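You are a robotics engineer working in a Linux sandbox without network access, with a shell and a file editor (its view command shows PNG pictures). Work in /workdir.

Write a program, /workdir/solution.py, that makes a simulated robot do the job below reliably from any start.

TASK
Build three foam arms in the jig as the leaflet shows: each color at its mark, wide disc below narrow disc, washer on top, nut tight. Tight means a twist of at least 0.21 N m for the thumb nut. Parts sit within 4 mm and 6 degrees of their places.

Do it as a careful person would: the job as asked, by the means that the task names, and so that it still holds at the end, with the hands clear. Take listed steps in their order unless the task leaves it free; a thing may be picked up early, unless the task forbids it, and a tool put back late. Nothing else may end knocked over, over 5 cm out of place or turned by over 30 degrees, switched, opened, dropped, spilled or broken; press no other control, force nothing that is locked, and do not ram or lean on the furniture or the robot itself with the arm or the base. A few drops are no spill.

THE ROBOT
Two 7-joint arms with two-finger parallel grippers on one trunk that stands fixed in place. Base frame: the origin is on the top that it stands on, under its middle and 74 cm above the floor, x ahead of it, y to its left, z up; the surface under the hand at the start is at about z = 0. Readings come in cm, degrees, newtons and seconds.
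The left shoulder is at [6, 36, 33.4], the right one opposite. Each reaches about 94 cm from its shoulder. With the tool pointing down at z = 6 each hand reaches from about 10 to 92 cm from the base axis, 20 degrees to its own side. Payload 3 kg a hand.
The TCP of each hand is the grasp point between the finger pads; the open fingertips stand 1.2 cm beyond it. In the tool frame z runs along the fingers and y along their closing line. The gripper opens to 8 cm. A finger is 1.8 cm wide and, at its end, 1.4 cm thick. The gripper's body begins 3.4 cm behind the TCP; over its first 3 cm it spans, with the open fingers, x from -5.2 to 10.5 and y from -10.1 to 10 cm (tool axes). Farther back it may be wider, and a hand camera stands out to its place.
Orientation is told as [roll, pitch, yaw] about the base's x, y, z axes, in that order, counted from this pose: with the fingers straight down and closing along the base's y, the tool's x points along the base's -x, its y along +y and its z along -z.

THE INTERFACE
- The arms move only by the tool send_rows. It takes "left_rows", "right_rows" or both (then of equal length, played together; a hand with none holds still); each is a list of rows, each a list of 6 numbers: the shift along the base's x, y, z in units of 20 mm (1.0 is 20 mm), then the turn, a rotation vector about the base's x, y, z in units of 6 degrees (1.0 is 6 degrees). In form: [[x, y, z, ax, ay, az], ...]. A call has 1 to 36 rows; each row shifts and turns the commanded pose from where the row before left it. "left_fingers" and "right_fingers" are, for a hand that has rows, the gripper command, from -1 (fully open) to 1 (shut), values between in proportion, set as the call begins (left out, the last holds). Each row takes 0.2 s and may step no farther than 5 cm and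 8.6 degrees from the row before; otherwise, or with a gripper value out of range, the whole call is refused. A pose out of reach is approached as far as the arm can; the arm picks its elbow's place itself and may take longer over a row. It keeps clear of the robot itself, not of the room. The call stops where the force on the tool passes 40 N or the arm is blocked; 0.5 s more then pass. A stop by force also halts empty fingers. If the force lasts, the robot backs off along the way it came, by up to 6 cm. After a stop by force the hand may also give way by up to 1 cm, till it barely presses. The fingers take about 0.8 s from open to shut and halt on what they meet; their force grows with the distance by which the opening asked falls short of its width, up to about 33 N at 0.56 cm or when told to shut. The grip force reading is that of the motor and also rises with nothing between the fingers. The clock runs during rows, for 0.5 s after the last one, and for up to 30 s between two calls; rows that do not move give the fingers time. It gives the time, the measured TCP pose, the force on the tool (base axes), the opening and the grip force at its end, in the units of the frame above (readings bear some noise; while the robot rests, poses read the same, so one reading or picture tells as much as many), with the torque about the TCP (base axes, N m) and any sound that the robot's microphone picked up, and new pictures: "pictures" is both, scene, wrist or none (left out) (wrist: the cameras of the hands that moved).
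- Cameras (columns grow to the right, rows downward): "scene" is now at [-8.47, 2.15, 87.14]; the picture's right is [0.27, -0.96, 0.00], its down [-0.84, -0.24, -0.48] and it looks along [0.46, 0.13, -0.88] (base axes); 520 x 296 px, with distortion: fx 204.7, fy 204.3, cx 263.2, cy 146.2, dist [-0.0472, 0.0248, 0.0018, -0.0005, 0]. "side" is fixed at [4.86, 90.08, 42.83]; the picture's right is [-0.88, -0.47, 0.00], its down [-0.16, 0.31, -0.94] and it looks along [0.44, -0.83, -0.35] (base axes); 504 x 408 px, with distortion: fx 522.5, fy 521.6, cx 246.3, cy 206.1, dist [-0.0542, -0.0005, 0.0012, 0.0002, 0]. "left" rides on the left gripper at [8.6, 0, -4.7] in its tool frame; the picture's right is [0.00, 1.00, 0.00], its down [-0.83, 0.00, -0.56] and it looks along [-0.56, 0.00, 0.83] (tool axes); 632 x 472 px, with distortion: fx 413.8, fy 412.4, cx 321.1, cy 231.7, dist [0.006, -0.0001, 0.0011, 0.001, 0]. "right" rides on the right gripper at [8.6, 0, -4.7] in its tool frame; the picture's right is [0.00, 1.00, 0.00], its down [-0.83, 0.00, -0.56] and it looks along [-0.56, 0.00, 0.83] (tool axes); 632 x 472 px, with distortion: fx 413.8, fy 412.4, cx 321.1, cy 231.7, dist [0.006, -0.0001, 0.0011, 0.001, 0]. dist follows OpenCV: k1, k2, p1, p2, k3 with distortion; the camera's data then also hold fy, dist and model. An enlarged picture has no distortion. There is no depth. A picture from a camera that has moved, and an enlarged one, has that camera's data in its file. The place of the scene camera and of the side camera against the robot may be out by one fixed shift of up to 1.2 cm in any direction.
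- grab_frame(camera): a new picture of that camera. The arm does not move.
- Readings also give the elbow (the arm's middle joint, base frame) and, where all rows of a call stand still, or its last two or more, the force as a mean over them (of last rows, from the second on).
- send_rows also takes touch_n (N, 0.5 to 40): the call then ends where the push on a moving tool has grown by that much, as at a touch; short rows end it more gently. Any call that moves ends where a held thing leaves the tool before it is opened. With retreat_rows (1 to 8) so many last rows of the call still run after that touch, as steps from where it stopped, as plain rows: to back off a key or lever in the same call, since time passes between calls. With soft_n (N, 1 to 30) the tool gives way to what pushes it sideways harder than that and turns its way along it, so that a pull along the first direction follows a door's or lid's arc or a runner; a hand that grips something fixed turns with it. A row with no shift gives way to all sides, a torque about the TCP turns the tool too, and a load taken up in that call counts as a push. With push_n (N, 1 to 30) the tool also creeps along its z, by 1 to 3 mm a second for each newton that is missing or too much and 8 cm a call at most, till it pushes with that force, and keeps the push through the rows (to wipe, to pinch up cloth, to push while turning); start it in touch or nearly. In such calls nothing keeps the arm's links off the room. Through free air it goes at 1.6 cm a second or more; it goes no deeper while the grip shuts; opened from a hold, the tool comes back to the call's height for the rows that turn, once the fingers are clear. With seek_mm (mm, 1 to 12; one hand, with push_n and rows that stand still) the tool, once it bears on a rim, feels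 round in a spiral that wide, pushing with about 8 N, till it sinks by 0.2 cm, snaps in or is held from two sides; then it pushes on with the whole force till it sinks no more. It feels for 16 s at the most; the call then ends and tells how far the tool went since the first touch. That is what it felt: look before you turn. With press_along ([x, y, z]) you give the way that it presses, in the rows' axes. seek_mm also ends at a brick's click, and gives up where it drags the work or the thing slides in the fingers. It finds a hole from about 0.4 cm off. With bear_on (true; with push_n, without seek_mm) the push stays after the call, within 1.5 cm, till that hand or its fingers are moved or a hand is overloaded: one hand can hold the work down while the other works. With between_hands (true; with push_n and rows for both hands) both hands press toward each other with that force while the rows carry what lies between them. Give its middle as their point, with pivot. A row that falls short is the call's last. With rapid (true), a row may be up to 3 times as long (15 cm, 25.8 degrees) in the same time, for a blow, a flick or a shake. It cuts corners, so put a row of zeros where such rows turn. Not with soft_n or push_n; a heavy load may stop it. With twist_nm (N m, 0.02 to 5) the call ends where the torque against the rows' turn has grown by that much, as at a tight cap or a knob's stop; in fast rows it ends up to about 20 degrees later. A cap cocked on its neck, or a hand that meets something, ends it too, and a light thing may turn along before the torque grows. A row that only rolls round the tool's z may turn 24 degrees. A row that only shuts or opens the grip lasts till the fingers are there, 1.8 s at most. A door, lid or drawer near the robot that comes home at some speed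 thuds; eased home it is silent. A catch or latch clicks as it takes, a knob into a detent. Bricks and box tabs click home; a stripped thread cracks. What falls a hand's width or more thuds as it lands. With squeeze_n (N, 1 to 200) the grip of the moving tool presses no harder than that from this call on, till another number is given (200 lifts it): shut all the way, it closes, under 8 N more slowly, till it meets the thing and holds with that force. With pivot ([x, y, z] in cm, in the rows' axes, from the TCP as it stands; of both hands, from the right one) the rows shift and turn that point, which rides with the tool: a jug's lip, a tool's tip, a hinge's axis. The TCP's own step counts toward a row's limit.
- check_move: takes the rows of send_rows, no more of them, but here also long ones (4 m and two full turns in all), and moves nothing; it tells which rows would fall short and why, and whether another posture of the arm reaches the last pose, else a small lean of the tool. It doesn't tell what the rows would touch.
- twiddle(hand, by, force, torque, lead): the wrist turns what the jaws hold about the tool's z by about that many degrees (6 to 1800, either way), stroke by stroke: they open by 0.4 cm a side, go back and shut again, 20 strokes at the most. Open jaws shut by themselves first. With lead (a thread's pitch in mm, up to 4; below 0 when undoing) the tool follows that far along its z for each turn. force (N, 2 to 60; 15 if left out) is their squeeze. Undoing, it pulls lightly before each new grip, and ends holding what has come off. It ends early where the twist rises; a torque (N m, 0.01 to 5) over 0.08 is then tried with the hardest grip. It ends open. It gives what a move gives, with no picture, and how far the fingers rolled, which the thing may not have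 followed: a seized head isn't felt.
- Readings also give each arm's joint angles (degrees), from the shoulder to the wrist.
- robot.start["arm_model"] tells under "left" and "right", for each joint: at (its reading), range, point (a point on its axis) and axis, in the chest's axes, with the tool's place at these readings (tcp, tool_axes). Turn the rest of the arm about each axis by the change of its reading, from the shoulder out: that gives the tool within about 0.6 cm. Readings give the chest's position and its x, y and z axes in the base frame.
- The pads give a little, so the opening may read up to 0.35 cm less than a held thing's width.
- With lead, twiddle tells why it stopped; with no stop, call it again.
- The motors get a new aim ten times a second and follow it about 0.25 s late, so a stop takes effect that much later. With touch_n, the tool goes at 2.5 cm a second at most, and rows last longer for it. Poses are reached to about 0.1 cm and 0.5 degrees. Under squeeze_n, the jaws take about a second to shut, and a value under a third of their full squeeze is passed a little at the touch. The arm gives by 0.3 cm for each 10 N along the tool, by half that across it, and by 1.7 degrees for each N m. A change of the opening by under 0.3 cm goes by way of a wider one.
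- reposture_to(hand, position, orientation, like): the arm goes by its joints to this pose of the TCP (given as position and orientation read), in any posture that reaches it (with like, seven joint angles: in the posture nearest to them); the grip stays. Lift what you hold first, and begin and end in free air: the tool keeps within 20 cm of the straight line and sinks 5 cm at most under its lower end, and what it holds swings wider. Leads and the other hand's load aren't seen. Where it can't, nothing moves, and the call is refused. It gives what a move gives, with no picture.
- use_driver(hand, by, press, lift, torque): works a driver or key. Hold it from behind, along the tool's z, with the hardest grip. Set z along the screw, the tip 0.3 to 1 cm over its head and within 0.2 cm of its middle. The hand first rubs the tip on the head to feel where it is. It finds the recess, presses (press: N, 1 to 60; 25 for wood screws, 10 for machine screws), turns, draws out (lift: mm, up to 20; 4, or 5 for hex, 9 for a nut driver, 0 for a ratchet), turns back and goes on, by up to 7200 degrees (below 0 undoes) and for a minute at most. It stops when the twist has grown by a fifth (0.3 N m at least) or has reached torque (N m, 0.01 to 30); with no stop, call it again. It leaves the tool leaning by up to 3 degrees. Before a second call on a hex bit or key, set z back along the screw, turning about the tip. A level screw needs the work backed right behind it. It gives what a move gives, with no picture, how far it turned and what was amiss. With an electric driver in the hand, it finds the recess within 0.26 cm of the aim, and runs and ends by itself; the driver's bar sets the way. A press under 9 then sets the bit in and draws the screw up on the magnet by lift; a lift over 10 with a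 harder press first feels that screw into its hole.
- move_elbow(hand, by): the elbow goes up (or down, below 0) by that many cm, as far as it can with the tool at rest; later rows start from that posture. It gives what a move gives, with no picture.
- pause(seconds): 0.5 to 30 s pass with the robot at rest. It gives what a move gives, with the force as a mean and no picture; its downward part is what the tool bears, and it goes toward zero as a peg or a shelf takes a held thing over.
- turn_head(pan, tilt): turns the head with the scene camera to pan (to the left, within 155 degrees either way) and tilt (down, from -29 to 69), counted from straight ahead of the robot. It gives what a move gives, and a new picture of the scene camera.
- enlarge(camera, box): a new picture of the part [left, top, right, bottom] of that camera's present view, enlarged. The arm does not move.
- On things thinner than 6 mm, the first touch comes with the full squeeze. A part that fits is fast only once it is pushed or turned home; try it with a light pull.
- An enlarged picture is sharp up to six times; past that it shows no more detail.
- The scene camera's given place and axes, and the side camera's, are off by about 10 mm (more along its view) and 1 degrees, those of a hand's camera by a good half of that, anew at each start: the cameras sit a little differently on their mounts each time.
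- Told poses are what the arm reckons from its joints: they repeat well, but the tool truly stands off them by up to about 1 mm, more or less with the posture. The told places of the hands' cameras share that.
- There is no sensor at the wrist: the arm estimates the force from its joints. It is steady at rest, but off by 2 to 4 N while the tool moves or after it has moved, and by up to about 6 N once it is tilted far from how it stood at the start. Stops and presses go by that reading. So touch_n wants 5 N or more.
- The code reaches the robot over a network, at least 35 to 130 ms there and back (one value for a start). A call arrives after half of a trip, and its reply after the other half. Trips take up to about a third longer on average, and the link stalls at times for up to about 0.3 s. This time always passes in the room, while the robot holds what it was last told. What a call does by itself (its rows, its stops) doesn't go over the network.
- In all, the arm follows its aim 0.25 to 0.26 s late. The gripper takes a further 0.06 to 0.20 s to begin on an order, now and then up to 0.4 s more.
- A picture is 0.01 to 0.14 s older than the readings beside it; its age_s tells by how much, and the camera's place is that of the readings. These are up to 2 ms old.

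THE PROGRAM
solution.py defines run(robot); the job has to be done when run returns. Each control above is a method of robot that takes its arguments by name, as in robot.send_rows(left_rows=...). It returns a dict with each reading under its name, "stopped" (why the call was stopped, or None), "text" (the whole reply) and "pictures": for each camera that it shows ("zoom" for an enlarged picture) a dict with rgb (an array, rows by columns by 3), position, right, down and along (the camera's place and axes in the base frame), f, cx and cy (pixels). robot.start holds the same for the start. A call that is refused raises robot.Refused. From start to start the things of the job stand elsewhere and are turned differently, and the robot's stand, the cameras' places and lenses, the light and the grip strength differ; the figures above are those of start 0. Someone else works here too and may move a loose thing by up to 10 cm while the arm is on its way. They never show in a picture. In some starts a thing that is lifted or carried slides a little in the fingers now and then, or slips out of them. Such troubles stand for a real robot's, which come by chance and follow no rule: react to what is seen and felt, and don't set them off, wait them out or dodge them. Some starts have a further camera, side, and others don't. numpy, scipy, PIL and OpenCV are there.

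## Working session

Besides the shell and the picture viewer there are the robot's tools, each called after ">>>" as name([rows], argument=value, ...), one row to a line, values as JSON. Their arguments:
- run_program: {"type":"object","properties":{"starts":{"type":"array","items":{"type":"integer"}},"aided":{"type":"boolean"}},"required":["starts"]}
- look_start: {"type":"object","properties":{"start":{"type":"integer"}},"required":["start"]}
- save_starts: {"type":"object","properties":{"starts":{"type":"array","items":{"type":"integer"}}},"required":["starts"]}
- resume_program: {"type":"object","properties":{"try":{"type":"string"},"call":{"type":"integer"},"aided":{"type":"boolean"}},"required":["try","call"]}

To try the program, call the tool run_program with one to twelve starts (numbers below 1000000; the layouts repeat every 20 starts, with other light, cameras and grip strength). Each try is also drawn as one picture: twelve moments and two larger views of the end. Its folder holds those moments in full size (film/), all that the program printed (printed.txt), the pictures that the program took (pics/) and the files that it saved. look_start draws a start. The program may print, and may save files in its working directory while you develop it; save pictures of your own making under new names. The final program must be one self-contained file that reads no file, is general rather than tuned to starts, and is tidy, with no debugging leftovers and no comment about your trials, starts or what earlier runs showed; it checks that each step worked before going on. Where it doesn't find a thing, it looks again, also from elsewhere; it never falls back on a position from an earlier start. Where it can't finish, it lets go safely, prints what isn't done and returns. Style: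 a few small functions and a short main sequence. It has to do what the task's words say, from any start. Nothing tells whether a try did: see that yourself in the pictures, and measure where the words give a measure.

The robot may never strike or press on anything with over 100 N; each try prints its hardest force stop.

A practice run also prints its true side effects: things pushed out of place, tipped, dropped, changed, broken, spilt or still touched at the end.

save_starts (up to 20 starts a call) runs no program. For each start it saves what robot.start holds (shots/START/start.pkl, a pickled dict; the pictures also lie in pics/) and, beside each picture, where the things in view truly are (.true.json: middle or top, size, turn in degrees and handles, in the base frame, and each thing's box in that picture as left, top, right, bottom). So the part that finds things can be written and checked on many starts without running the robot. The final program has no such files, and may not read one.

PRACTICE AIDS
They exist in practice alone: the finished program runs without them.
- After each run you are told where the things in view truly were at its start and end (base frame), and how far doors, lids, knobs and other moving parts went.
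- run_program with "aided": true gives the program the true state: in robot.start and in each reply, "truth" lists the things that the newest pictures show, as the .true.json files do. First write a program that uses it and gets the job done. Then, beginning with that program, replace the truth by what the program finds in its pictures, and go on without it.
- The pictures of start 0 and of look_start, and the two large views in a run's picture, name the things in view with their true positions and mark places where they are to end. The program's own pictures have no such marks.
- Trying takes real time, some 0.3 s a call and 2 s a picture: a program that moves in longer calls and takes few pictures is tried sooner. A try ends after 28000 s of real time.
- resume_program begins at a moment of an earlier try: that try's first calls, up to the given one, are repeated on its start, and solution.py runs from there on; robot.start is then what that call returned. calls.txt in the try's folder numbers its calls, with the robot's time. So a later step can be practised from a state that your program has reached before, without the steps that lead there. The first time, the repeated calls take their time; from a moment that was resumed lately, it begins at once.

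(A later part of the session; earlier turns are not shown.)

```bash
cd /workdir && wc -l src/*.py solution.py && cat src/f_task.py
```

```text
    72 src/a_base.py
   162 src/b_vision.py
   378 src/c_things.py
   156 src/d_arm.py
   266 src/e_cell.py
   642 src/f_task.py
  1676 solution.py
  3352 total

# ---------------------------------------------------------------- looking around

def look_from(cell, point, distance, slant, headings, arms):
    """Aims a hand camera at a point from the first heading that will do, and takes a picture."""
    routes = []
    for rank, heading in enumerate(headings):
        axes = pointing_down(cell.jig.yaw + heading, angle(cell.arm.sight, UP) - slant)
        routes.append(Route(0.7 * rank, axes, [point - axes @ (cell.arm.lens + distance * cell.arm.sight)]))
    route = choose(cell, routes, 8, arms)
    if route is None:
        raise Setback('no arm can look there')
    travel(cell, route.arm, route.joints)
    if cell.reading('grip_width') < 7.8:
        cell.grip(8)
    return cell.look()


def find_jig(cell, arm):
    for x, y in ((37, 5), (37, -12), (37, 22), (47, 5), (30, 5)):
        view = look_from(cell, np.array([x, y, PLATE_TOP]), 41, 6, (0, 20, -20), [arm])
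        jig = spot_jig(view)
        if jig:
            return view, jig
    raise Setback('the jig was not found')


def calibrate(cell, arm):
    """Finds how a hand camera sits on its mount and where the jig is, from several sides."""
    view, jig = find_jig(cell, arm)
    cell.jig, arm.mount, _ = fit_jig([view], jig, np.zeros(6), (0.2, 1), (1.2, 0.8, 0.5, 0.3, 0.15))
    arm.cast = view.cast = colour_cast(view, cell.jig)
    marks, views = read_marks(view, cell.jig), [view]
    for y, heading, slant in ((-8, 75, 34), (-8, 0, 20), (8, 0, 20), (8, -75, 34)):
        headings = heading + np.array([0, -15, 15, -30, 30, -45, 45])
        views.append(look_from(cell, cell.jig.point(-1, y, SOCKET_TOP), 22, slant, headings, [arm]))
    if len(marks) < len(COLOURS):
        raise Setback('the marks on the jig were not made out')
    arm.jig, arm.mount = fit_mount(views, cell.jig, cell.random)
    cell.jig, cell.marks = arm.jig, marks


def calibrate_outlook(cell):
    """Brings the view of the parked left hand into line with the right arm's reckoning of the jig."""
    right, left = cell.arms
    cell.outlook = View(cell.robot.grab_frame(camera='left')['pictures']['left'], left.mount, left.cast)
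    view = cell.look_across(right.jig.point(-1, 0, PLATE_TOP), 9)
    fits = [fit_jig([view], right.jig, left.mount + np.r_[0, 0, 0, tilt, 0], (0.15, 0.001), MIDDLE_SEARCH)
            for tilt in itertools.product((-0.8, -0.4, 0, 0.4, 0.8), repeat=2)]
    _, mount, share = max(fits, key=lambda found: found[2])
    if share < 0.55:
        raise Setback('the jig was not made out from the side')
    cell.outlook.set_mount(mount)


def overview(cell, x, y, headings=(0, 15, -15, 30, -30), distance=41):
    return look_from(cell, cell.jig.point(x, y, PLATE_TOP), distance, 6, headings, cell.arms)


def covers(view, part, point):
    """Whether a part lies on the line of sight through a point."""
    way = unit(point - view.eye)
    return any(np.linalg.norm(np.cross(part.centre + part.axis * z - view.eye, way)) < radius + 0.6
               for radius, low, high in part.sections() for z in np.linspace(low, high, 6))


def take_stock(cell, view):
    """Adds the loose parts that a picture shows in full, in place of what was known there."""
    def is_free(points):
        on_jig, on_leaflet = ((points - frame.origin) @ frame.axes for frame in (cell.jig, cell.leaflet))
        return ~((on_leaflet[..., 0] > -0.5) & (abs(on_leaflet[..., 1]) < 21.5)
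                 | (abs(on_jig[..., 0]) < 2.2) & (abs(on_jig[..., 1]) < 11.5))

    def in_sight(part):
        return view.shows(view.project(part.surface())).mean() > 0.95

    settled = [cell.seated(colour, step) for colour in COLOURS for step in cell.stacks[colour]]
    settled += [part for part in cell.loose if not in_sight(part)]
    labels = [cell.jig.point(LABEL_X, y + shift, PLATE_TOP) for y in SOCKETS for shift in (-2, 0, 2)]
    for kind, point, way in sightings(view, is_free):
        on_label = 'disc' in kind and np.linalg.norm(labels - point, axis=1).min() < 1.2
        if on_label or any(covers(view, part, point) for part in settled):
            continue
        enlarged = cell.enlarge(view, point, 11 if kind == 'spindle' else 4.5)
        part = identify(enlarged, cell.jig, kind, point, way)
        if part and in_sight(part):
            settled.append(part)
            cell.loose = [old for old in cell.loose if np.linalg.norm(old.centre - part.centre) > 2] + [part]


def survey(cell):
    """Looks over the whole board: the leaflet, the loose parts and the spindles' rack."""
    views = []
    for y in (27, 0, -27):
        views.append(overview(cell, 0, y))
        cell.leaflet = fit_leaflet(views, cell.jig)
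        take_stock(cell, views[-1])
    cell.slots = [part for part in cell.loose if part.kind == 'spindle' and part.centre[2] > 3.1]


def find(cell, kind, count):
    """Seeks ever farther from the hand, until so many loose parts of a kind are known."""
    near, sweep = cell.pose()[0], [(0, y) for y in (-27, 0, 27)]
    wider = [(x, y) for x in (-10, 9) for y in (-42, -14, 14, 42)]
    rounds = ((sweep, (0, 15, -15, 30, -30)), (wider, (0, 45, -45, 90, -90)),
              (sweep + wider, (70, -70, 120, -120, 180)))
    outlooks = [(*spot, headings) for spots, headings in rounds
                for spot in sorted(spots, key=lambda spot: np.linalg.norm(cell.jig.point(*spot, 0) - near))]
    while sum(part.kind == kind for part in cell.loose) < count:
        if not outlooks:
            raise Setback(f'a {kind} was not found')
        x, y, headings = outlooks.pop(0)
        try:
            take_stock(cell, overview(cell, *cell.random.normal((x, y), 2.5), headings))
        except Setback as setback:
            print(f'Looking elsewhere: {setback}.')


# ---------------------------------------------------------------- picking up

DETOUR, LAST_RESORT = 40, 100


def approach(cost, axes, place):
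    """The route to a grasp: from above, and over the last stretch along the fingers."""
    near = place - 6 * axes[:, 2]
    return Route(cost, axes, [np.r_[near[:2], HOVER], near, place])


def spindle_grasps(part):
    """Across the sleeve, with the camera over the thread; as a last resort, any way that will lift it."""
    level = np.array([part.axis, np.cross(-UP, part.axis), -UP]).T
    level[:, 1] = unit(level[:, 1])
    level[:, 2] = np.cross(level[:, 0], level[:, 1])
    ways = [(0, roll, lean, -lean / 10) for roll in range(-30, 31, 3) for lean in (10, 5)]
    ways += [(yaw, roll, lean, LAST_RESORT + abs(lean) / 10)
             for yaw in (0, 180) for roll in (-24, -12, 0, 12, 24) for lean in (-15, 0, 15, 30, 45, 55)]
    for (yaw, roll, lean, cost), depth, back in itertools.product(ways, (0.4, 0.7), (0.7, 1.2, 2.5, 4)):
        axes = level @ turn(UP * yaw) @ turn(X * roll) @ turn(Y * -lean)
        cost += abs(roll) / 8 + 2 * depth + back
        yield approach(cost, axes, part.centre - back * part.axis - depth * axes[:, 2])


def round_grasps(part):
    """Across the rim, as nearly along the part's axis and as squarely as there is room for."""
    ideal = {'washer': 1.0, 'nut': 0.75}.get(part.kind, 0.7)
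    holds = [(depth, aside, 6 * (depth - ideal) + 2 * abs(aside))
             for depth in {ideal, ideal + 0.15, 1.15} for aside in (0, -0.4, 0.4)]
    holds += [(depth, aside, 12) for depth in (0.6, 0.9, 1.15) for aside in (-0.75, 0.75)]
    upright = part.axis * np.copysign(1, part.axis[2])
    frame = turn(UP * np.degrees(np.arctan2(upright[1], upright[0]))) @ turn(Y * part.tilt)
    for yaw, lean in itertools.product(range(0, 360, 15), range(-80, 81, 10)):
        axes = frame @ pointing_down(yaw, lean)
        slant = angle(axes[:, 2], -UP)
        for depth, aside, cost in holds if slant < 65 and abs(axes[2, 1]) < 0.2 else ():
            cost += abs(lean) / 6 + slant / 25 + 8 * (slant > 55)
            cost += 10 * (part.kind == 'nut' and (lean != 0 or aside != 0 or depth > 1))
            yield approach(cost, axes, part.centre - axes @ [aside, 0, depth])


def refit(view, part):
    """A loose part measured anew from close by, or None if it is not there."""
    if part.kind == 'spindle':
        seen = fit_part(view, part, 0.3 * np.eye(3), part.axes.T[:2] * 2, NEAR_SEARCH)
    elif part.tilt < 1:
        seen = fit_part(view, part, LEVEL_SHIFTS / 2, [], MIDDLE_SEARCH)
    else:
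        seen = fit_part(view, part, 0.25 * np.eye(3), part.axes.T[:2] * 5, MIDDLE_SEARCH)
    is_there = seen.share > 0.55 and np.linalg.norm(seen.centre - part.centre) < 0.9
    return seen if is_there and has_colour(view, seen) else None


def opening_for(kind):
    return min(width_of(kind) + 1.6, 8)


def in_fingers(part, place, axes):
    """A part in tool axes once the fingers have centred it; a round one's z faces the palm."""
    held = part.into(place, axes)
    held.centre[1] = 0
    return held.moved(0, held.axes[:, 0] * 180) if part.kind != 'spindle' and held.axis[2] > 0 else held


def grasp_options(cell, arm, part, colour, step):
    """An arm's best grasps of a part; one that does not let it place the part costs a detour."""
    grasps = list((spindle_grasps if step == 'spindle' else round_grasps)(part))
    failed = [old.axes for old in cell.tried if np.linalg.norm(old.stops[2] - part.centre) < 2]
    for route in grasps:
        repeats = sum(abs(axes - route.axes).max() < 0.4 for axes in failed)
        route.cost += 6 * repeats + cell.random.uniform(0, 0.5)
    while route := choose(cell, grasps, opening_for(part.kind), [arm], but=part):
        onward = plan_placing(cell, arm, in_fingers(part, route.stops[2], route.axes), colour, step)
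        route.cost += (onward.cost if onward else DETOUR) + 10 * (1 - part.share)
        yield route
        if onward or step != 'spindle' or arm.name == 'left':
            return
        grasps = [other for other in grasps
                  if other.cost < LAST_RESORT and angle(other.axes[:, 1], route.axes[:, 1]) > 5]


def plan_pick(cell, colour, step):
    """The best route to a part for a step, and the part; the spindles still to come count too."""
    options = []
    for part in (part for part in cell.loose if part.kind == step.format(colour)):
        routes = [route for arm in cell.arms for route in grasp_options(cell, arm, part, colour, step)]
        if routes:
            options.append((min(routes, key=lambda route: route.cost), part))
    later = [other for other in cell.marks if other != colour and not cell.stacks[other]]
    for route, part in sorted(options, key=lambda option: option[0].cost) if later else ():
        then = copy.copy(cell)
        then.loose = [other for other in cell.loose if other is not part]
        then.stacks = {**cell.stacks, colour: [step]}
        following, _ = plan_pick(then, later[0], step)
        if following and following.cost < DETOUR / 2:
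            break
        route.cost += DETOUR
    return min(options, key=lambda option: option[0].cost, default=(None, None))


def close_in(cell, part, route):
    """Brings the open fingers round a part, once two pictures agree on where it lies."""
    place, axes = route.stops[2], route.axes
    cell.go(route.stops[1], axes, opening=8)
    for picture in range(4):
        view = cell.look()
        before, part = part, refit(view, part)
        if part is None:
            take_stock(cell, view)
            raise Setback(f'the {before.kind} is no longer where it was')
        change = swing(before.axis, part.axis)
        place, axes = part.centre + change @ (place - before.centre), change @ axes
        if picture and np.linalg.norm(part.centre - before.centre) < 0.25:
            cell.go(place, axes, step=1, touch_n=12)
            return part
        cell.go(place - 4 * axes[:, 2], axes, opening=opening_for(part.kind))
    raise Setback(f'the {part.kind} does not lie still')


def pick(cell, colour, step):
    """Grasps a part for a step and lifts it."""
    kind = step.format(colour)
    find(cell, kind, sum(step.format(other) == kind and step not in cell.stacks[other] for other in COLOURS))
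    route, part = plan_pick(cell, colour, step)
    if route is None:
        cell.loose = [part for part in cell.loose if part.kind != kind]
        raise Setback(f'there is no room to grasp a {kind}')
    cell.tried.append(route)
    travel(cell, route.arm, route.joints)
    cell.loose.remove(part)
    part = close_in(cell, part, route)
    cell.grip(0)
    if abs(cell.reading('grip_width') - width_of(kind) + 0.1) > 0.3:
        cell.grip(opening_for(kind))
        raise Setback(f'the fingers did not close on the {kind}')
    place, axes = cell.pose()
    cell.held, cell.begun = in_fingers(part, place, axes), (colour, step)
    place = place + UP * (2 if kind == 'spindle' else 0.8)
    cell.move(place, axes, step=1.5)
    if angle(axes[:, 2], -UP) > 12:
        cell.move(place - 6 * axes[:, 2], axes)
    rise(cell)
    measure_held(cell)


def measure_held(cell):
    """Updates how the part lies in the fingers; it can slide and pivot between the pads."""
    view, (place, axes) = cell.look(), cell.pose()
    part, (x, y, z) = cell.held.out_of(place, axes), axes.T

    def fitted(guess, freedom):
        return fit_part(view, guess, [freedom * 0.15 * x, 0.1 * y, freedom * 0.15 * z],
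                        [freedom * 2 * y, 0.5 * x, 0.5 * z], NEAR_SEARCH[2 - freedom:])

    best = fitted(part, 1)
    if best.share < 0.8 and part.kind != 'spindle':
        slides = itertools.product((0, -0.6, 0.6, -1.2, 1.2), (0, 0.5), range(-30, 31, 15))
        slid = best_of([fitted(part.moved(a * x + b * z, pivot * y), 2) for a, b, pivot in slides])
        best = slid if slid.share > max(best.share + 0.12, 0.7) else best
    if best.share > 0.55:
        cell.held = best.into(place, axes)


def sight_spindle(cell, view):
    """The held spindle by the hand's own camera; how far off it is, and its lean, by the other view."""
    measure_held(cell)
    place, axes = cell.pose()
    part, (_, y, z) = cell.held.out_of(place, axes), axes.T
    sight = axes @ unit(cell.held.centre - cell.arm.lens)
    shifts = [0.3 * sight, 0.08 * np.cross(sight, y), 0.1 * y]
    return best_of([fit_part(view, part.moved(0, pivot * y), shifts, [4 * y, 0.5 * z], MIDDLE_SEARCH)
                    for pivot in (0, -7, 7)])


def watch_spindle(cell):
    """Measures the spindle over the jig with both hands' cameras; its own cannot see the foot."""
    place, axes = cell.pose()
    view, (x, y, z) = cell.look_across(place + axes @ cell.held.centre, 8.5), axes.T
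    part = sight_spindle(cell, view)
    if part.share < 0.72:
        slides = itertools.product(range(-2, 3), (-0.4, 0.4), range(-24, 25, 12))
        slid = best_of([fit_part(view, part.moved(a * x + b * z, pivot * y), [0.4 * x, 0.1 * y, 0.4 * z],
                                 [6 * y, 0.5 * z], WIDE_SEARCH) for a, b, pivot in slides])
        if slid.share > max(part.share + 0.1, 0.55):
            depth = 0.5 * unit(slid.centre - view.eye)
            cell.held = fit_part(cell.look(), slid, depth, [], WIDE_SEARCH).into(place, axes)
            part = sight_spindle(cell, view)
    rolled = best_of([fit_part(view, part.moved(0, roll * part.axis), [], [6 * part.axis], NEAR_SEARCH[2:])
                      for roll in range(-40, 41, 10)])
    if rolled.share > part.share + 0.015 and angle(rolled.axes[:, 0], part.axes[:, 0]) > 10:
        part = rolled
    if part.share > 0.5:
        cell.held = part.into(place, axes)


# ---------------------------------------------------------------- putting in place

THREADED = 0.72  # how far a part must be over the tip before it is let go


def holding_at(held, centre, axes):
    """The tool pose that brings a held part to a pose."""
    tool = axes @ held.axes.T
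    return centre - tool @ held.centre, tool


def ways_into_socket(held, seat):
    for yaw, height in itertools.product(range(0, 360, 90), (HOVER + 5, HOVER - 4)):
        place, axes = holding_at(held, seat.centre, turn(UP * yaw) @ seat.axes)
        yield Route(height < HOVER, axes, [np.r_[place[:2], height], place, place - 5 * axes[:, 2]])


def ways_onto_spindle(held, seat):
    """Down to where a part is let go: as near its seat as there is room for the hand."""
    lowest = TIP_TOP + 0.1 if seat.kind == 'nut' else seat.centre[2] + 0.15
    highest = TIP_TOP + ROUND[seat.kind][1] / 2 - THREADED + 0.2
    for yaw, height in itertools.product(range(0, 360, 15), np.arange(lowest, highest, 0.4)):
        place, axes = holding_at(held, np.r_[seat.centre[:2], height], turn(UP * yaw))
        yield Route(height - lowest, axes, [np.r_[place[:2], HOVER], place])


def plan_placing(cell, arm, held, colour, step):
    """The route on which an arm can put a part in its place with a given grasp, or None."""
    seat, opening, askew = cell.seated(colour, step), opening_for(held.kind), angle(held.axis, -UP)
    if step == 'spindle':
        return choose(cell, ways_into_socket(held, seat), opening, [arm]) if arm.name == 'right' else None
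    if step == 'nut' and (askew > 5 or abs(held.centre[0]) > 0.25 or held.centre[2] > 1.1):
        return None
    if step == 'washer' and held.centre[2] > 1.3:  # hardly held
        return None
    return choose(cell, ways_onto_spindle(held, seat), opening, [arm], colour, wound=step == 'nut')


def carry_over(cell, colour, step):
    """Takes the held part over its place, measuring it again there; gives the route on from there."""
    for _ in range(3):
        route, planned = plan_placing(cell, cell.arm, cell.held, colour, step), cell.held
        if route is None:
            break
        travel(cell, cell.arm, route.joints)
        (watch_spindle if step == 'spindle' else measure_held)(cell)
        change = cell.held.into(planned.centre, planned.axes)
        if np.linalg.norm(turn_of(change.axes)) < 3 and np.linalg.norm(change.centre) < 0.3:
            return planned.out_of(route.stops[1], route.axes)
    lay_down(cell)
    raise Setback(f'the {planned.kind} lay badly in the fingers')


def let_go(cell):
    opening, cell.held = opening_for(cell.held.kind), None
    cell.grip(opening)


def ways_into_rack(cell):
    """To the free slots of the spindles' rack, the farthest from the robot preferred."""
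    for slot, roll in itertools.product(cell.slots, range(0, 360, 90)):
        if all(np.linalg.norm(part.centre - slot.centre) > 3 for part in cell.loose):
            place, axes = holding_at(cell.held, slot.centre + 0.1 * UP, slot.axes @ turn(UP * roll))
            yield Route(-slot.centre[0] / 2, axes, [np.r_[place[:2], HOVER], place])


def ways_onto_board(cell):
    """To free spots of the board, with the held part as flat as the hand allows."""
    spots = np.array([cell.jig.point(x, y, 2) for x in range(-14, 15, 2) for y in range(-31, 32, 2)])
    room = gaps(cell.obstacles(cell.arm) + floors(cell.jig)[:1], spots[:, None], np.zeros(1))
    merit = room - 0.06 * np.linalg.norm(spots - cell.jig.point(4, 0, 2), axis=1)
    for spot, yaw, lean in itertools.product(np.argsort(-merit)[:24:3], range(0, 360, 30), (0, 15, 30)):
        axis = pointing_down(yaw) @ cell.held.axis
        flat = unit(axis * [1, 1, 0]) if cell.held.kind == 'spindle' else UP
        axes = turn(unit(np.cross(axis, flat)) * max(angle(axis, flat) - lean, 0)) @ pointing_down(yaw)
        part = cell.held.out_of(np.zeros(3), axes)
        for spare in (0.15, 0.5, 1.0):
            place = np.r_[(spots[spot] - part.centre)[:2], BOARD_TOP + spare - part.bottom()]
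            yield Route(lean / 8 + 2 * spare - merit[spot], axes, [np.r_[place[:2], HOVER], place])


def lay_down(cell):
    """Puts the held part down where it can be grasped better."""
    kind = cell.held.kind
    route = ((kind == 'spindle' and choose(cell, ways_into_rack(cell), opening_for(kind), [cell.arm]))
             or choose(cell, ways_onto_board(cell), opening_for(kind), [cell.arm]))
    if not route:
        raise Setback(f'there is no room to put the {kind} down')
    travel(cell, cell.arm, route.joints)
    cell.move(route.stops[1], route.axes, step=0.6, touch_n=9)
    let_go(cell)
    rise(cell)


def press(cell, force, rows=6, **options):
    cell.rows([STILL] * rows, push_n=force, press_along=[0, 0, -1], **options)


def held_height(cell):
    return cell.held.out_of(*cell.pose()).centre[2]


def line_up(cell, centre, axes):
    """Brings the held part to a pose exactly."""
    for _ in range(2):
        cell.go(*holding_at(cell.held, centre, axes))


def push_home(cell, seat):
    """Presses the held spindle into its socket, and tells whether its foot is well inside."""
    mouth = seat.centre + UP * (SOCKET_TOP - PLATE_TOP)
    cell.go(*holding_at(cell.held, mouth + 1.5 * UP, seat.axes))
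    watch_spindle(cell)
    line_up(cell, mouth + 0.3 * UP, seat.axes)
    sought = False
    for _ in range(6):
        before = held_height(cell)
        press(cell, 14, 10)
        if before - held_height(cell) < 0.1:
            if held_height(cell) < mouth[2] - 0.7 or sought:
                break
            press(cell, 12, 3, seek_mm=4)
            sought = True
        if held_height(cell) < seat.centre[2] + 0.12:
            break
    watch_spindle(cell)
    return held_height(cell) < mouth[2] - 1.6


def plug_in(cell, colour, step):
    """Stands the held spindle in its socket; where the square foot catches, it is turned a little."""
    for twist in (0, 5, -10, 15, -20, 10):
        if push_home(cell, carry_over(cell, colour, step)):
            let_go(cell)
            place, axes = cell.pose()
            cell.go(place - 5 * axes[:, 2], axes)
            return cell.grip(8)
        rise(cell)
        cell.held = cell.held.moved(0, twist * cell.held.axis)
    raise Setback('the spindle did not go into its socket')


def sight_stack(cell, view, colour, step):
    """The part of a step as seen on its spindle: at its seat's height, a nut anywhere on the thread."""
    part = cell.seated(colour, step)
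    if cell.held:
        view.hide(cell.held.out_of(*cell.pose()).surface())
    if step != 'nut':
        return fit_part(view, part, LEVEL_SHIFTS / 2, [], NEAR_SEARCH)
    part.centre[:2] = tip_of(cell, view, colour, 'narrow {} disc')[:2]
    guesses = [part.moved(UP * lift, np.zeros(3)) for lift in (0, 0.5, 1.0)]
    return best_of([fit_part(view, guess, np.diag([0.06, 0.06, 0.3]), [], NEAR_SEARCH) for guess in guesses])


def tip_of(cell, view, colour, step):
    """Where a spindle's tip is, by the part of a step and the socket under it."""
    part, seat = sight_stack(cell, view, colour, step), cell.seated(colour, step)
    lean = (part.centre - seat.centre) * (part.share > 0.45)
    return np.r_[(seat.centre + lean * (1.3 if 'wide' in step or step == 'spindle' else 1))[:2], TIP_TOP]


def feel_for_tip(cell, centre, axes):
    """Lowers the held part onto the tip, then ever farther around it; tells whether it sank."""
    way = unit(np.cross(UP, cell.pose()[1][:, 1]))
    around = [turn(UP * bearing) @ way * radius
              for radius in (0.18, 0.34) for bearing in (0, 180, 60, 240, 120, 300)]
    for offset in [0, *around, 0]:
        line_up(cell, centre + offset + 0.35 * UP, axes)
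        place, hand = cell.pose()
        cell.move(place - UP * (held_height(cell) - centre[2] + THREADED), hand, step=0.15, touch_n=9)
        if held_height(cell) < centre[2] - THREADED * (0.5 if cell.held.kind == 'nut' else 0.7):
            return True
    return False


def slide_on(cell, colour, step):
    """Puts the held disc, washer or nut over the tip, lowers it and lets it go."""
    goal = carry_over(cell, colour, step)
    tip = tip_of(cell, cell.look(), colour, cell.stacks[colour][-1])
    sank = feel_for_tip(cell, tip + UP * ROUND[goal.kind][1] / 2, goal.axes)
    if not sank and step != 'nut':  # a nut is never lifted off: once on, it would draw the spindle out
        rise(cell)
        lay_down(cell)
        raise Setback(f'the {goal.kind} did not go onto the spindle')
    if held_height(cell) > goal.centre[2] + 0.2 and step != 'nut':
        place, axes = cell.pose()
        cell.move(place + UP * (goal.centre[2] - held_height(cell)), axes, step=0.4, touch_n=7)
    let_go(cell)
    rise(cell)


def pictures_of(cell, point):
    """Pictures of a point over the jig: from where the hand is, then from other sides."""
    yield cell.look()
    rise(cell)
    for headings in ((0, 30, -30), (60, -60, 90, -90), (-60, -90, -120, 180, 150, 120)):
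        yield look_from(cell, point, 22, 30, headings, [cell.arm])


def check_stack(cell, colour, step):
    """The part of a step as seen on its spindle, or None; notes what the stack holds."""
    seat = cell.seated(colour, step)
    if step not in cell.stacks[colour]:
        cell.stacks[colour].append(step)
    for view in pictures_of(cell, seat.centre):
        if view.shows(view.project(seat.surface())).mean() > 0.6:
            part = sight_stack(cell, view, colour, step)
            if part.share > 0.55 and np.linalg.norm((part.centre - seat.centre)[:2]) < 0.5:
                return part
    cell.stacks[colour].pop()
    return None


# ---------------------------------------------------------------- tightening

STROKE_ROWS, ROW_ROLL = 12, 23.9
NUT_DEPTH, LIGHT_GRIP, TIGHT = 0.85, 10, 0.33  # cm beyond the TCP, N, N m


def roll(cell, share, **options):
    """Rolls the hand by a share of a stroke; a positive one tightens."""
    cell.rows([np.r_[0, 0, 0, cell.pose()[1][:, 2] * share * ROW_ROLL / 6]] * STROKE_ROWS, **options)


def take_nut(cell, centre, axes, squeeze):
    """Closes the upright hand on the nut on its spindle."""
    cell.go(centre + NUT_DEPTH * UP, swing(axes[:, 2], -UP) @ axes, opening=opening_for('nut'))
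    cell.grip(0, squeeze)
    if abs(cell.reading('grip_width') - width_of('nut') + 0.1) > 0.3:
        cell.grip(opening_for('nut'))
        raise Setback('the fingers did not close on the nut on its spindle')


def run_down(cell, centre, axes):
    """Spins the nut down its thread with a light grip, which slips once the nut is seated."""
    heights = np.arange(centre[2], STEPS['nut'], -THREAD_LEAD * STROKE_ROWS * ROW_ROLL / 360)
    for stroke, height in enumerate(heights):
        take_nut(cell, np.r_[centre[:2], height], axes, LIGHT_GRIP)
        roll(cell, 1, **({} if stroke else {'push_n': 4}))
        cell.grip(opening_for('nut'))
        roll(cell, -1 if height > heights[-1] else -0.5)


def twist_home(cell, centre):
    """Turns the nut on with a hard grip, until the wrist has felt the torque twice running."""
    felt = 0
    for _ in range(10):
        take_nut(cell, np.r_[centre[:2], STEPS['nut']], cell.pose()[1], 200)
        cell.call('twiddle', hand=cell.arm.name, by=150, force=33, torque=TIGHT, lead=10 * THREAD_LEAD)
        felt = felt + 1 if 'rose to the torque' in cell.now['text'] else 0
        if felt == 2:
            return
    raise Setback('the nut did not come tight')


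def tighten(cell, colour, nut):
    """Turns a nut that was seen on its spindle until it is tight, and checks that it is down."""
    route = plan_placing(cell, cell.arm, Part('nut', NUT_DEPTH * UP, TOOL_DOWN), colour, 'nut')
    if route is None:
        raise Setback('there is no room to turn the nut')
    travel(cell, cell.arm, route.joints)
    run_down(cell, nut.centre, route.axes)
    twist_home(cell, nut.centre)
    cell.grip(opening_for('nut'))
    rise(cell)
    nut = check_stack(cell, colour, 'nut')
    if nut is None or nut.centre[2] > STEPS['nut'] + 0.25:
        raise Setback('the nut is not down on its washer')


# ---------------------------------------------------------------- the job

PATIENCE = 500  # seconds for one step


def put_on(cell, colour, step):
    """Brings one part to its place, unless an earlier try has left it there, and checks it."""
    part = not cell.held and cell.begun == (colour, step) and check_stack(cell, colour, step)
    if not part:
        if not cell.held:
            pick(cell, colour, step)
        (plug_in if step == 'spindle' else slide_on)(cell, colour, step)
        part = check_stack(cell, colour, step)
    if not part:
        raise Setback(f'the {step.format(colour)} was not seen in its place')
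    if step == 'nut':
        tighten(cell, colour, part)
    rise(cell)


def insist(cell, action, *arguments, tries=10):
    """Does a step, and after a setback lifts the hand and tries again."""
    deadline = cell.now['clock'] + PATIENCE
    for left in range(tries, 0, -1):
        try:
            return action(cell, *arguments)
        except Setback as setback:
            print(f'At {cell.now["clock"]:.0f} s: {setback}.')
            if left == 1 or cell.now['clock'] > deadline:
                raise
        with contextlib.suppress(Setback):
            rise(cell)
            if cell.held is None:
                cell.grip(8)


def clear_hands(cell):
    """Puts down what is still held and parks the working arm."""
    if cell.held:
        lay_down(cell)
    rise(cell)
    travel(cell, cell.arm, cell.arm.parked)


def run(robot):
    cell, to_do = Cell(robot), [(colour, step) for step in STEPS for colour in COLOURS]
    try:
        for arm in reversed(cell.arms):
            insist(cell, calibrate, arm, tries=5)
        insist(cell, calibrate_outlook, tries=3)
        insist(cell, survey, tries=3)
        for step, colour in itertools.product(STEPS, cell.marks):
            insist(cell, put_on, colour, step)
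            to_do.remove((colour, step))
    except Setback:
        print('Not done:', ', '.join(f'{colour} {step.replace(" {}", "")}' for colour, step in to_do))
    with contextlib.suppress(Setback):
        insist(cell, clear_hands, tries=3)
```

```bash
cd /workdir && cat dev/ed.py dev/build.sh dev/mockall.sh && cat dev/e11.py
```

```text
A,B,C,D,Ee,F=['/workdir/src/'+x for x in('a_base.py','b_vision.py','c_things.py','d_arm.py','e_cell.py','f_task.py')]
def sub(f,a,b,n=1):
    s=open(f).read(); assert s.count(a)>=1,(f,a); s=s.replace(a,b) if n==0 else s.replace(a,b,n); open(f,'w').write(s)
def redef(f,name,new):
    """replace a top-level def/class by name"""
    import re
    s=open(f).read(); m=re.search(r'^(def|class) %s\b.*?(?=^\S|\Z)'%name,s,re.S|re.M); assert m,name
    tail=len(m[0])-len(m[0].rstrip('\n'))
    open(f,'w').write(s[:m.start()]+(new.strip('\n')+'\n'*tail if new else '')+s[m.end():])
#!/bin/bash
# build.sh [hook files] : solution.py = src/* (+ dev hooks)
cd /workdir; cat src/[a-f]_*.py "$@" > solution.py
export OMP_NUM_THREADS=1 OPENBLAS_NUM_THREADS=1; cd /workdir
python3 -u dev/mock.py $1 > /tmp/m1.txt 2>&1 &
python3 -u dev/mock.py $2 > /tmp/m2.txt 2>&1; wait
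grep -v "released nut" /tmp/m1.txt /tmp/m2.txt -h | cut -c1-130 | tr "\n" " " | sed "s/== /\n/g; s/  */ /g" | cut -c1-260 | head -${3:-70}
import numpy as np, json
def run(robot):
    h='right'; r=robot.start; log=open('log.txt','w',buffering=1)
    def rows(n,turn=0,z=0,f=None,**k):
        nonlocal r
        if f is not None: k[h+'_fingers']=1-f/4
        r=robot.send_rows(**{h+'_rows':[[0,0,z/2/n,0,0,-turn/6/n]]*n},**k); return r[h+'_moment'][2]
    def yaw():
        T=robot.grab_frame(camera=h)['truth']
        return [int(t['yaw']) for t in T if 'nut' in t['name'] and t['centre'][2]>10][0]
    def P(*a): print(*a,file=log)
    def home():
        rows(1,f=4.4); p=np.array([35.89,14.04,18.25])-r[h+'_position']; a=31-r[h+'_orientation'][2]
        n=int(abs(a)/8)+1; robot.send_rows(**{h+'_rows':[[*(p/2/n),0,0,a/6/n]]*n}); rows(1)
    D=[]
    for cycle in range(5):
        home(); rows(1,f=0,squeeze_n=200); y=yaw()
        for way in (-1,1):
            for k in range(10):
                m=rows(1,way*5); y=yaw() if k in(0,1,2,9) or way>0 and k>5 else y-way*5
                D.append((way,y,m))
        json.dump(D,open('d.json','w'))
    for n,turn in ((2,30),(6,30),(15,30),(3,69)):
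        home(); rows(1,f=0); rows(3,-20); rows(1,f=4.4); rows(3,20); rows(1,f=0); a=yaw(); rows(n,turn+20 if n>3 else min(turn+20,23*n)); b=yaw(); rows(1,f=4.4)
        P('stroke rows',n,a,'->',b,'opened',yaw())
```

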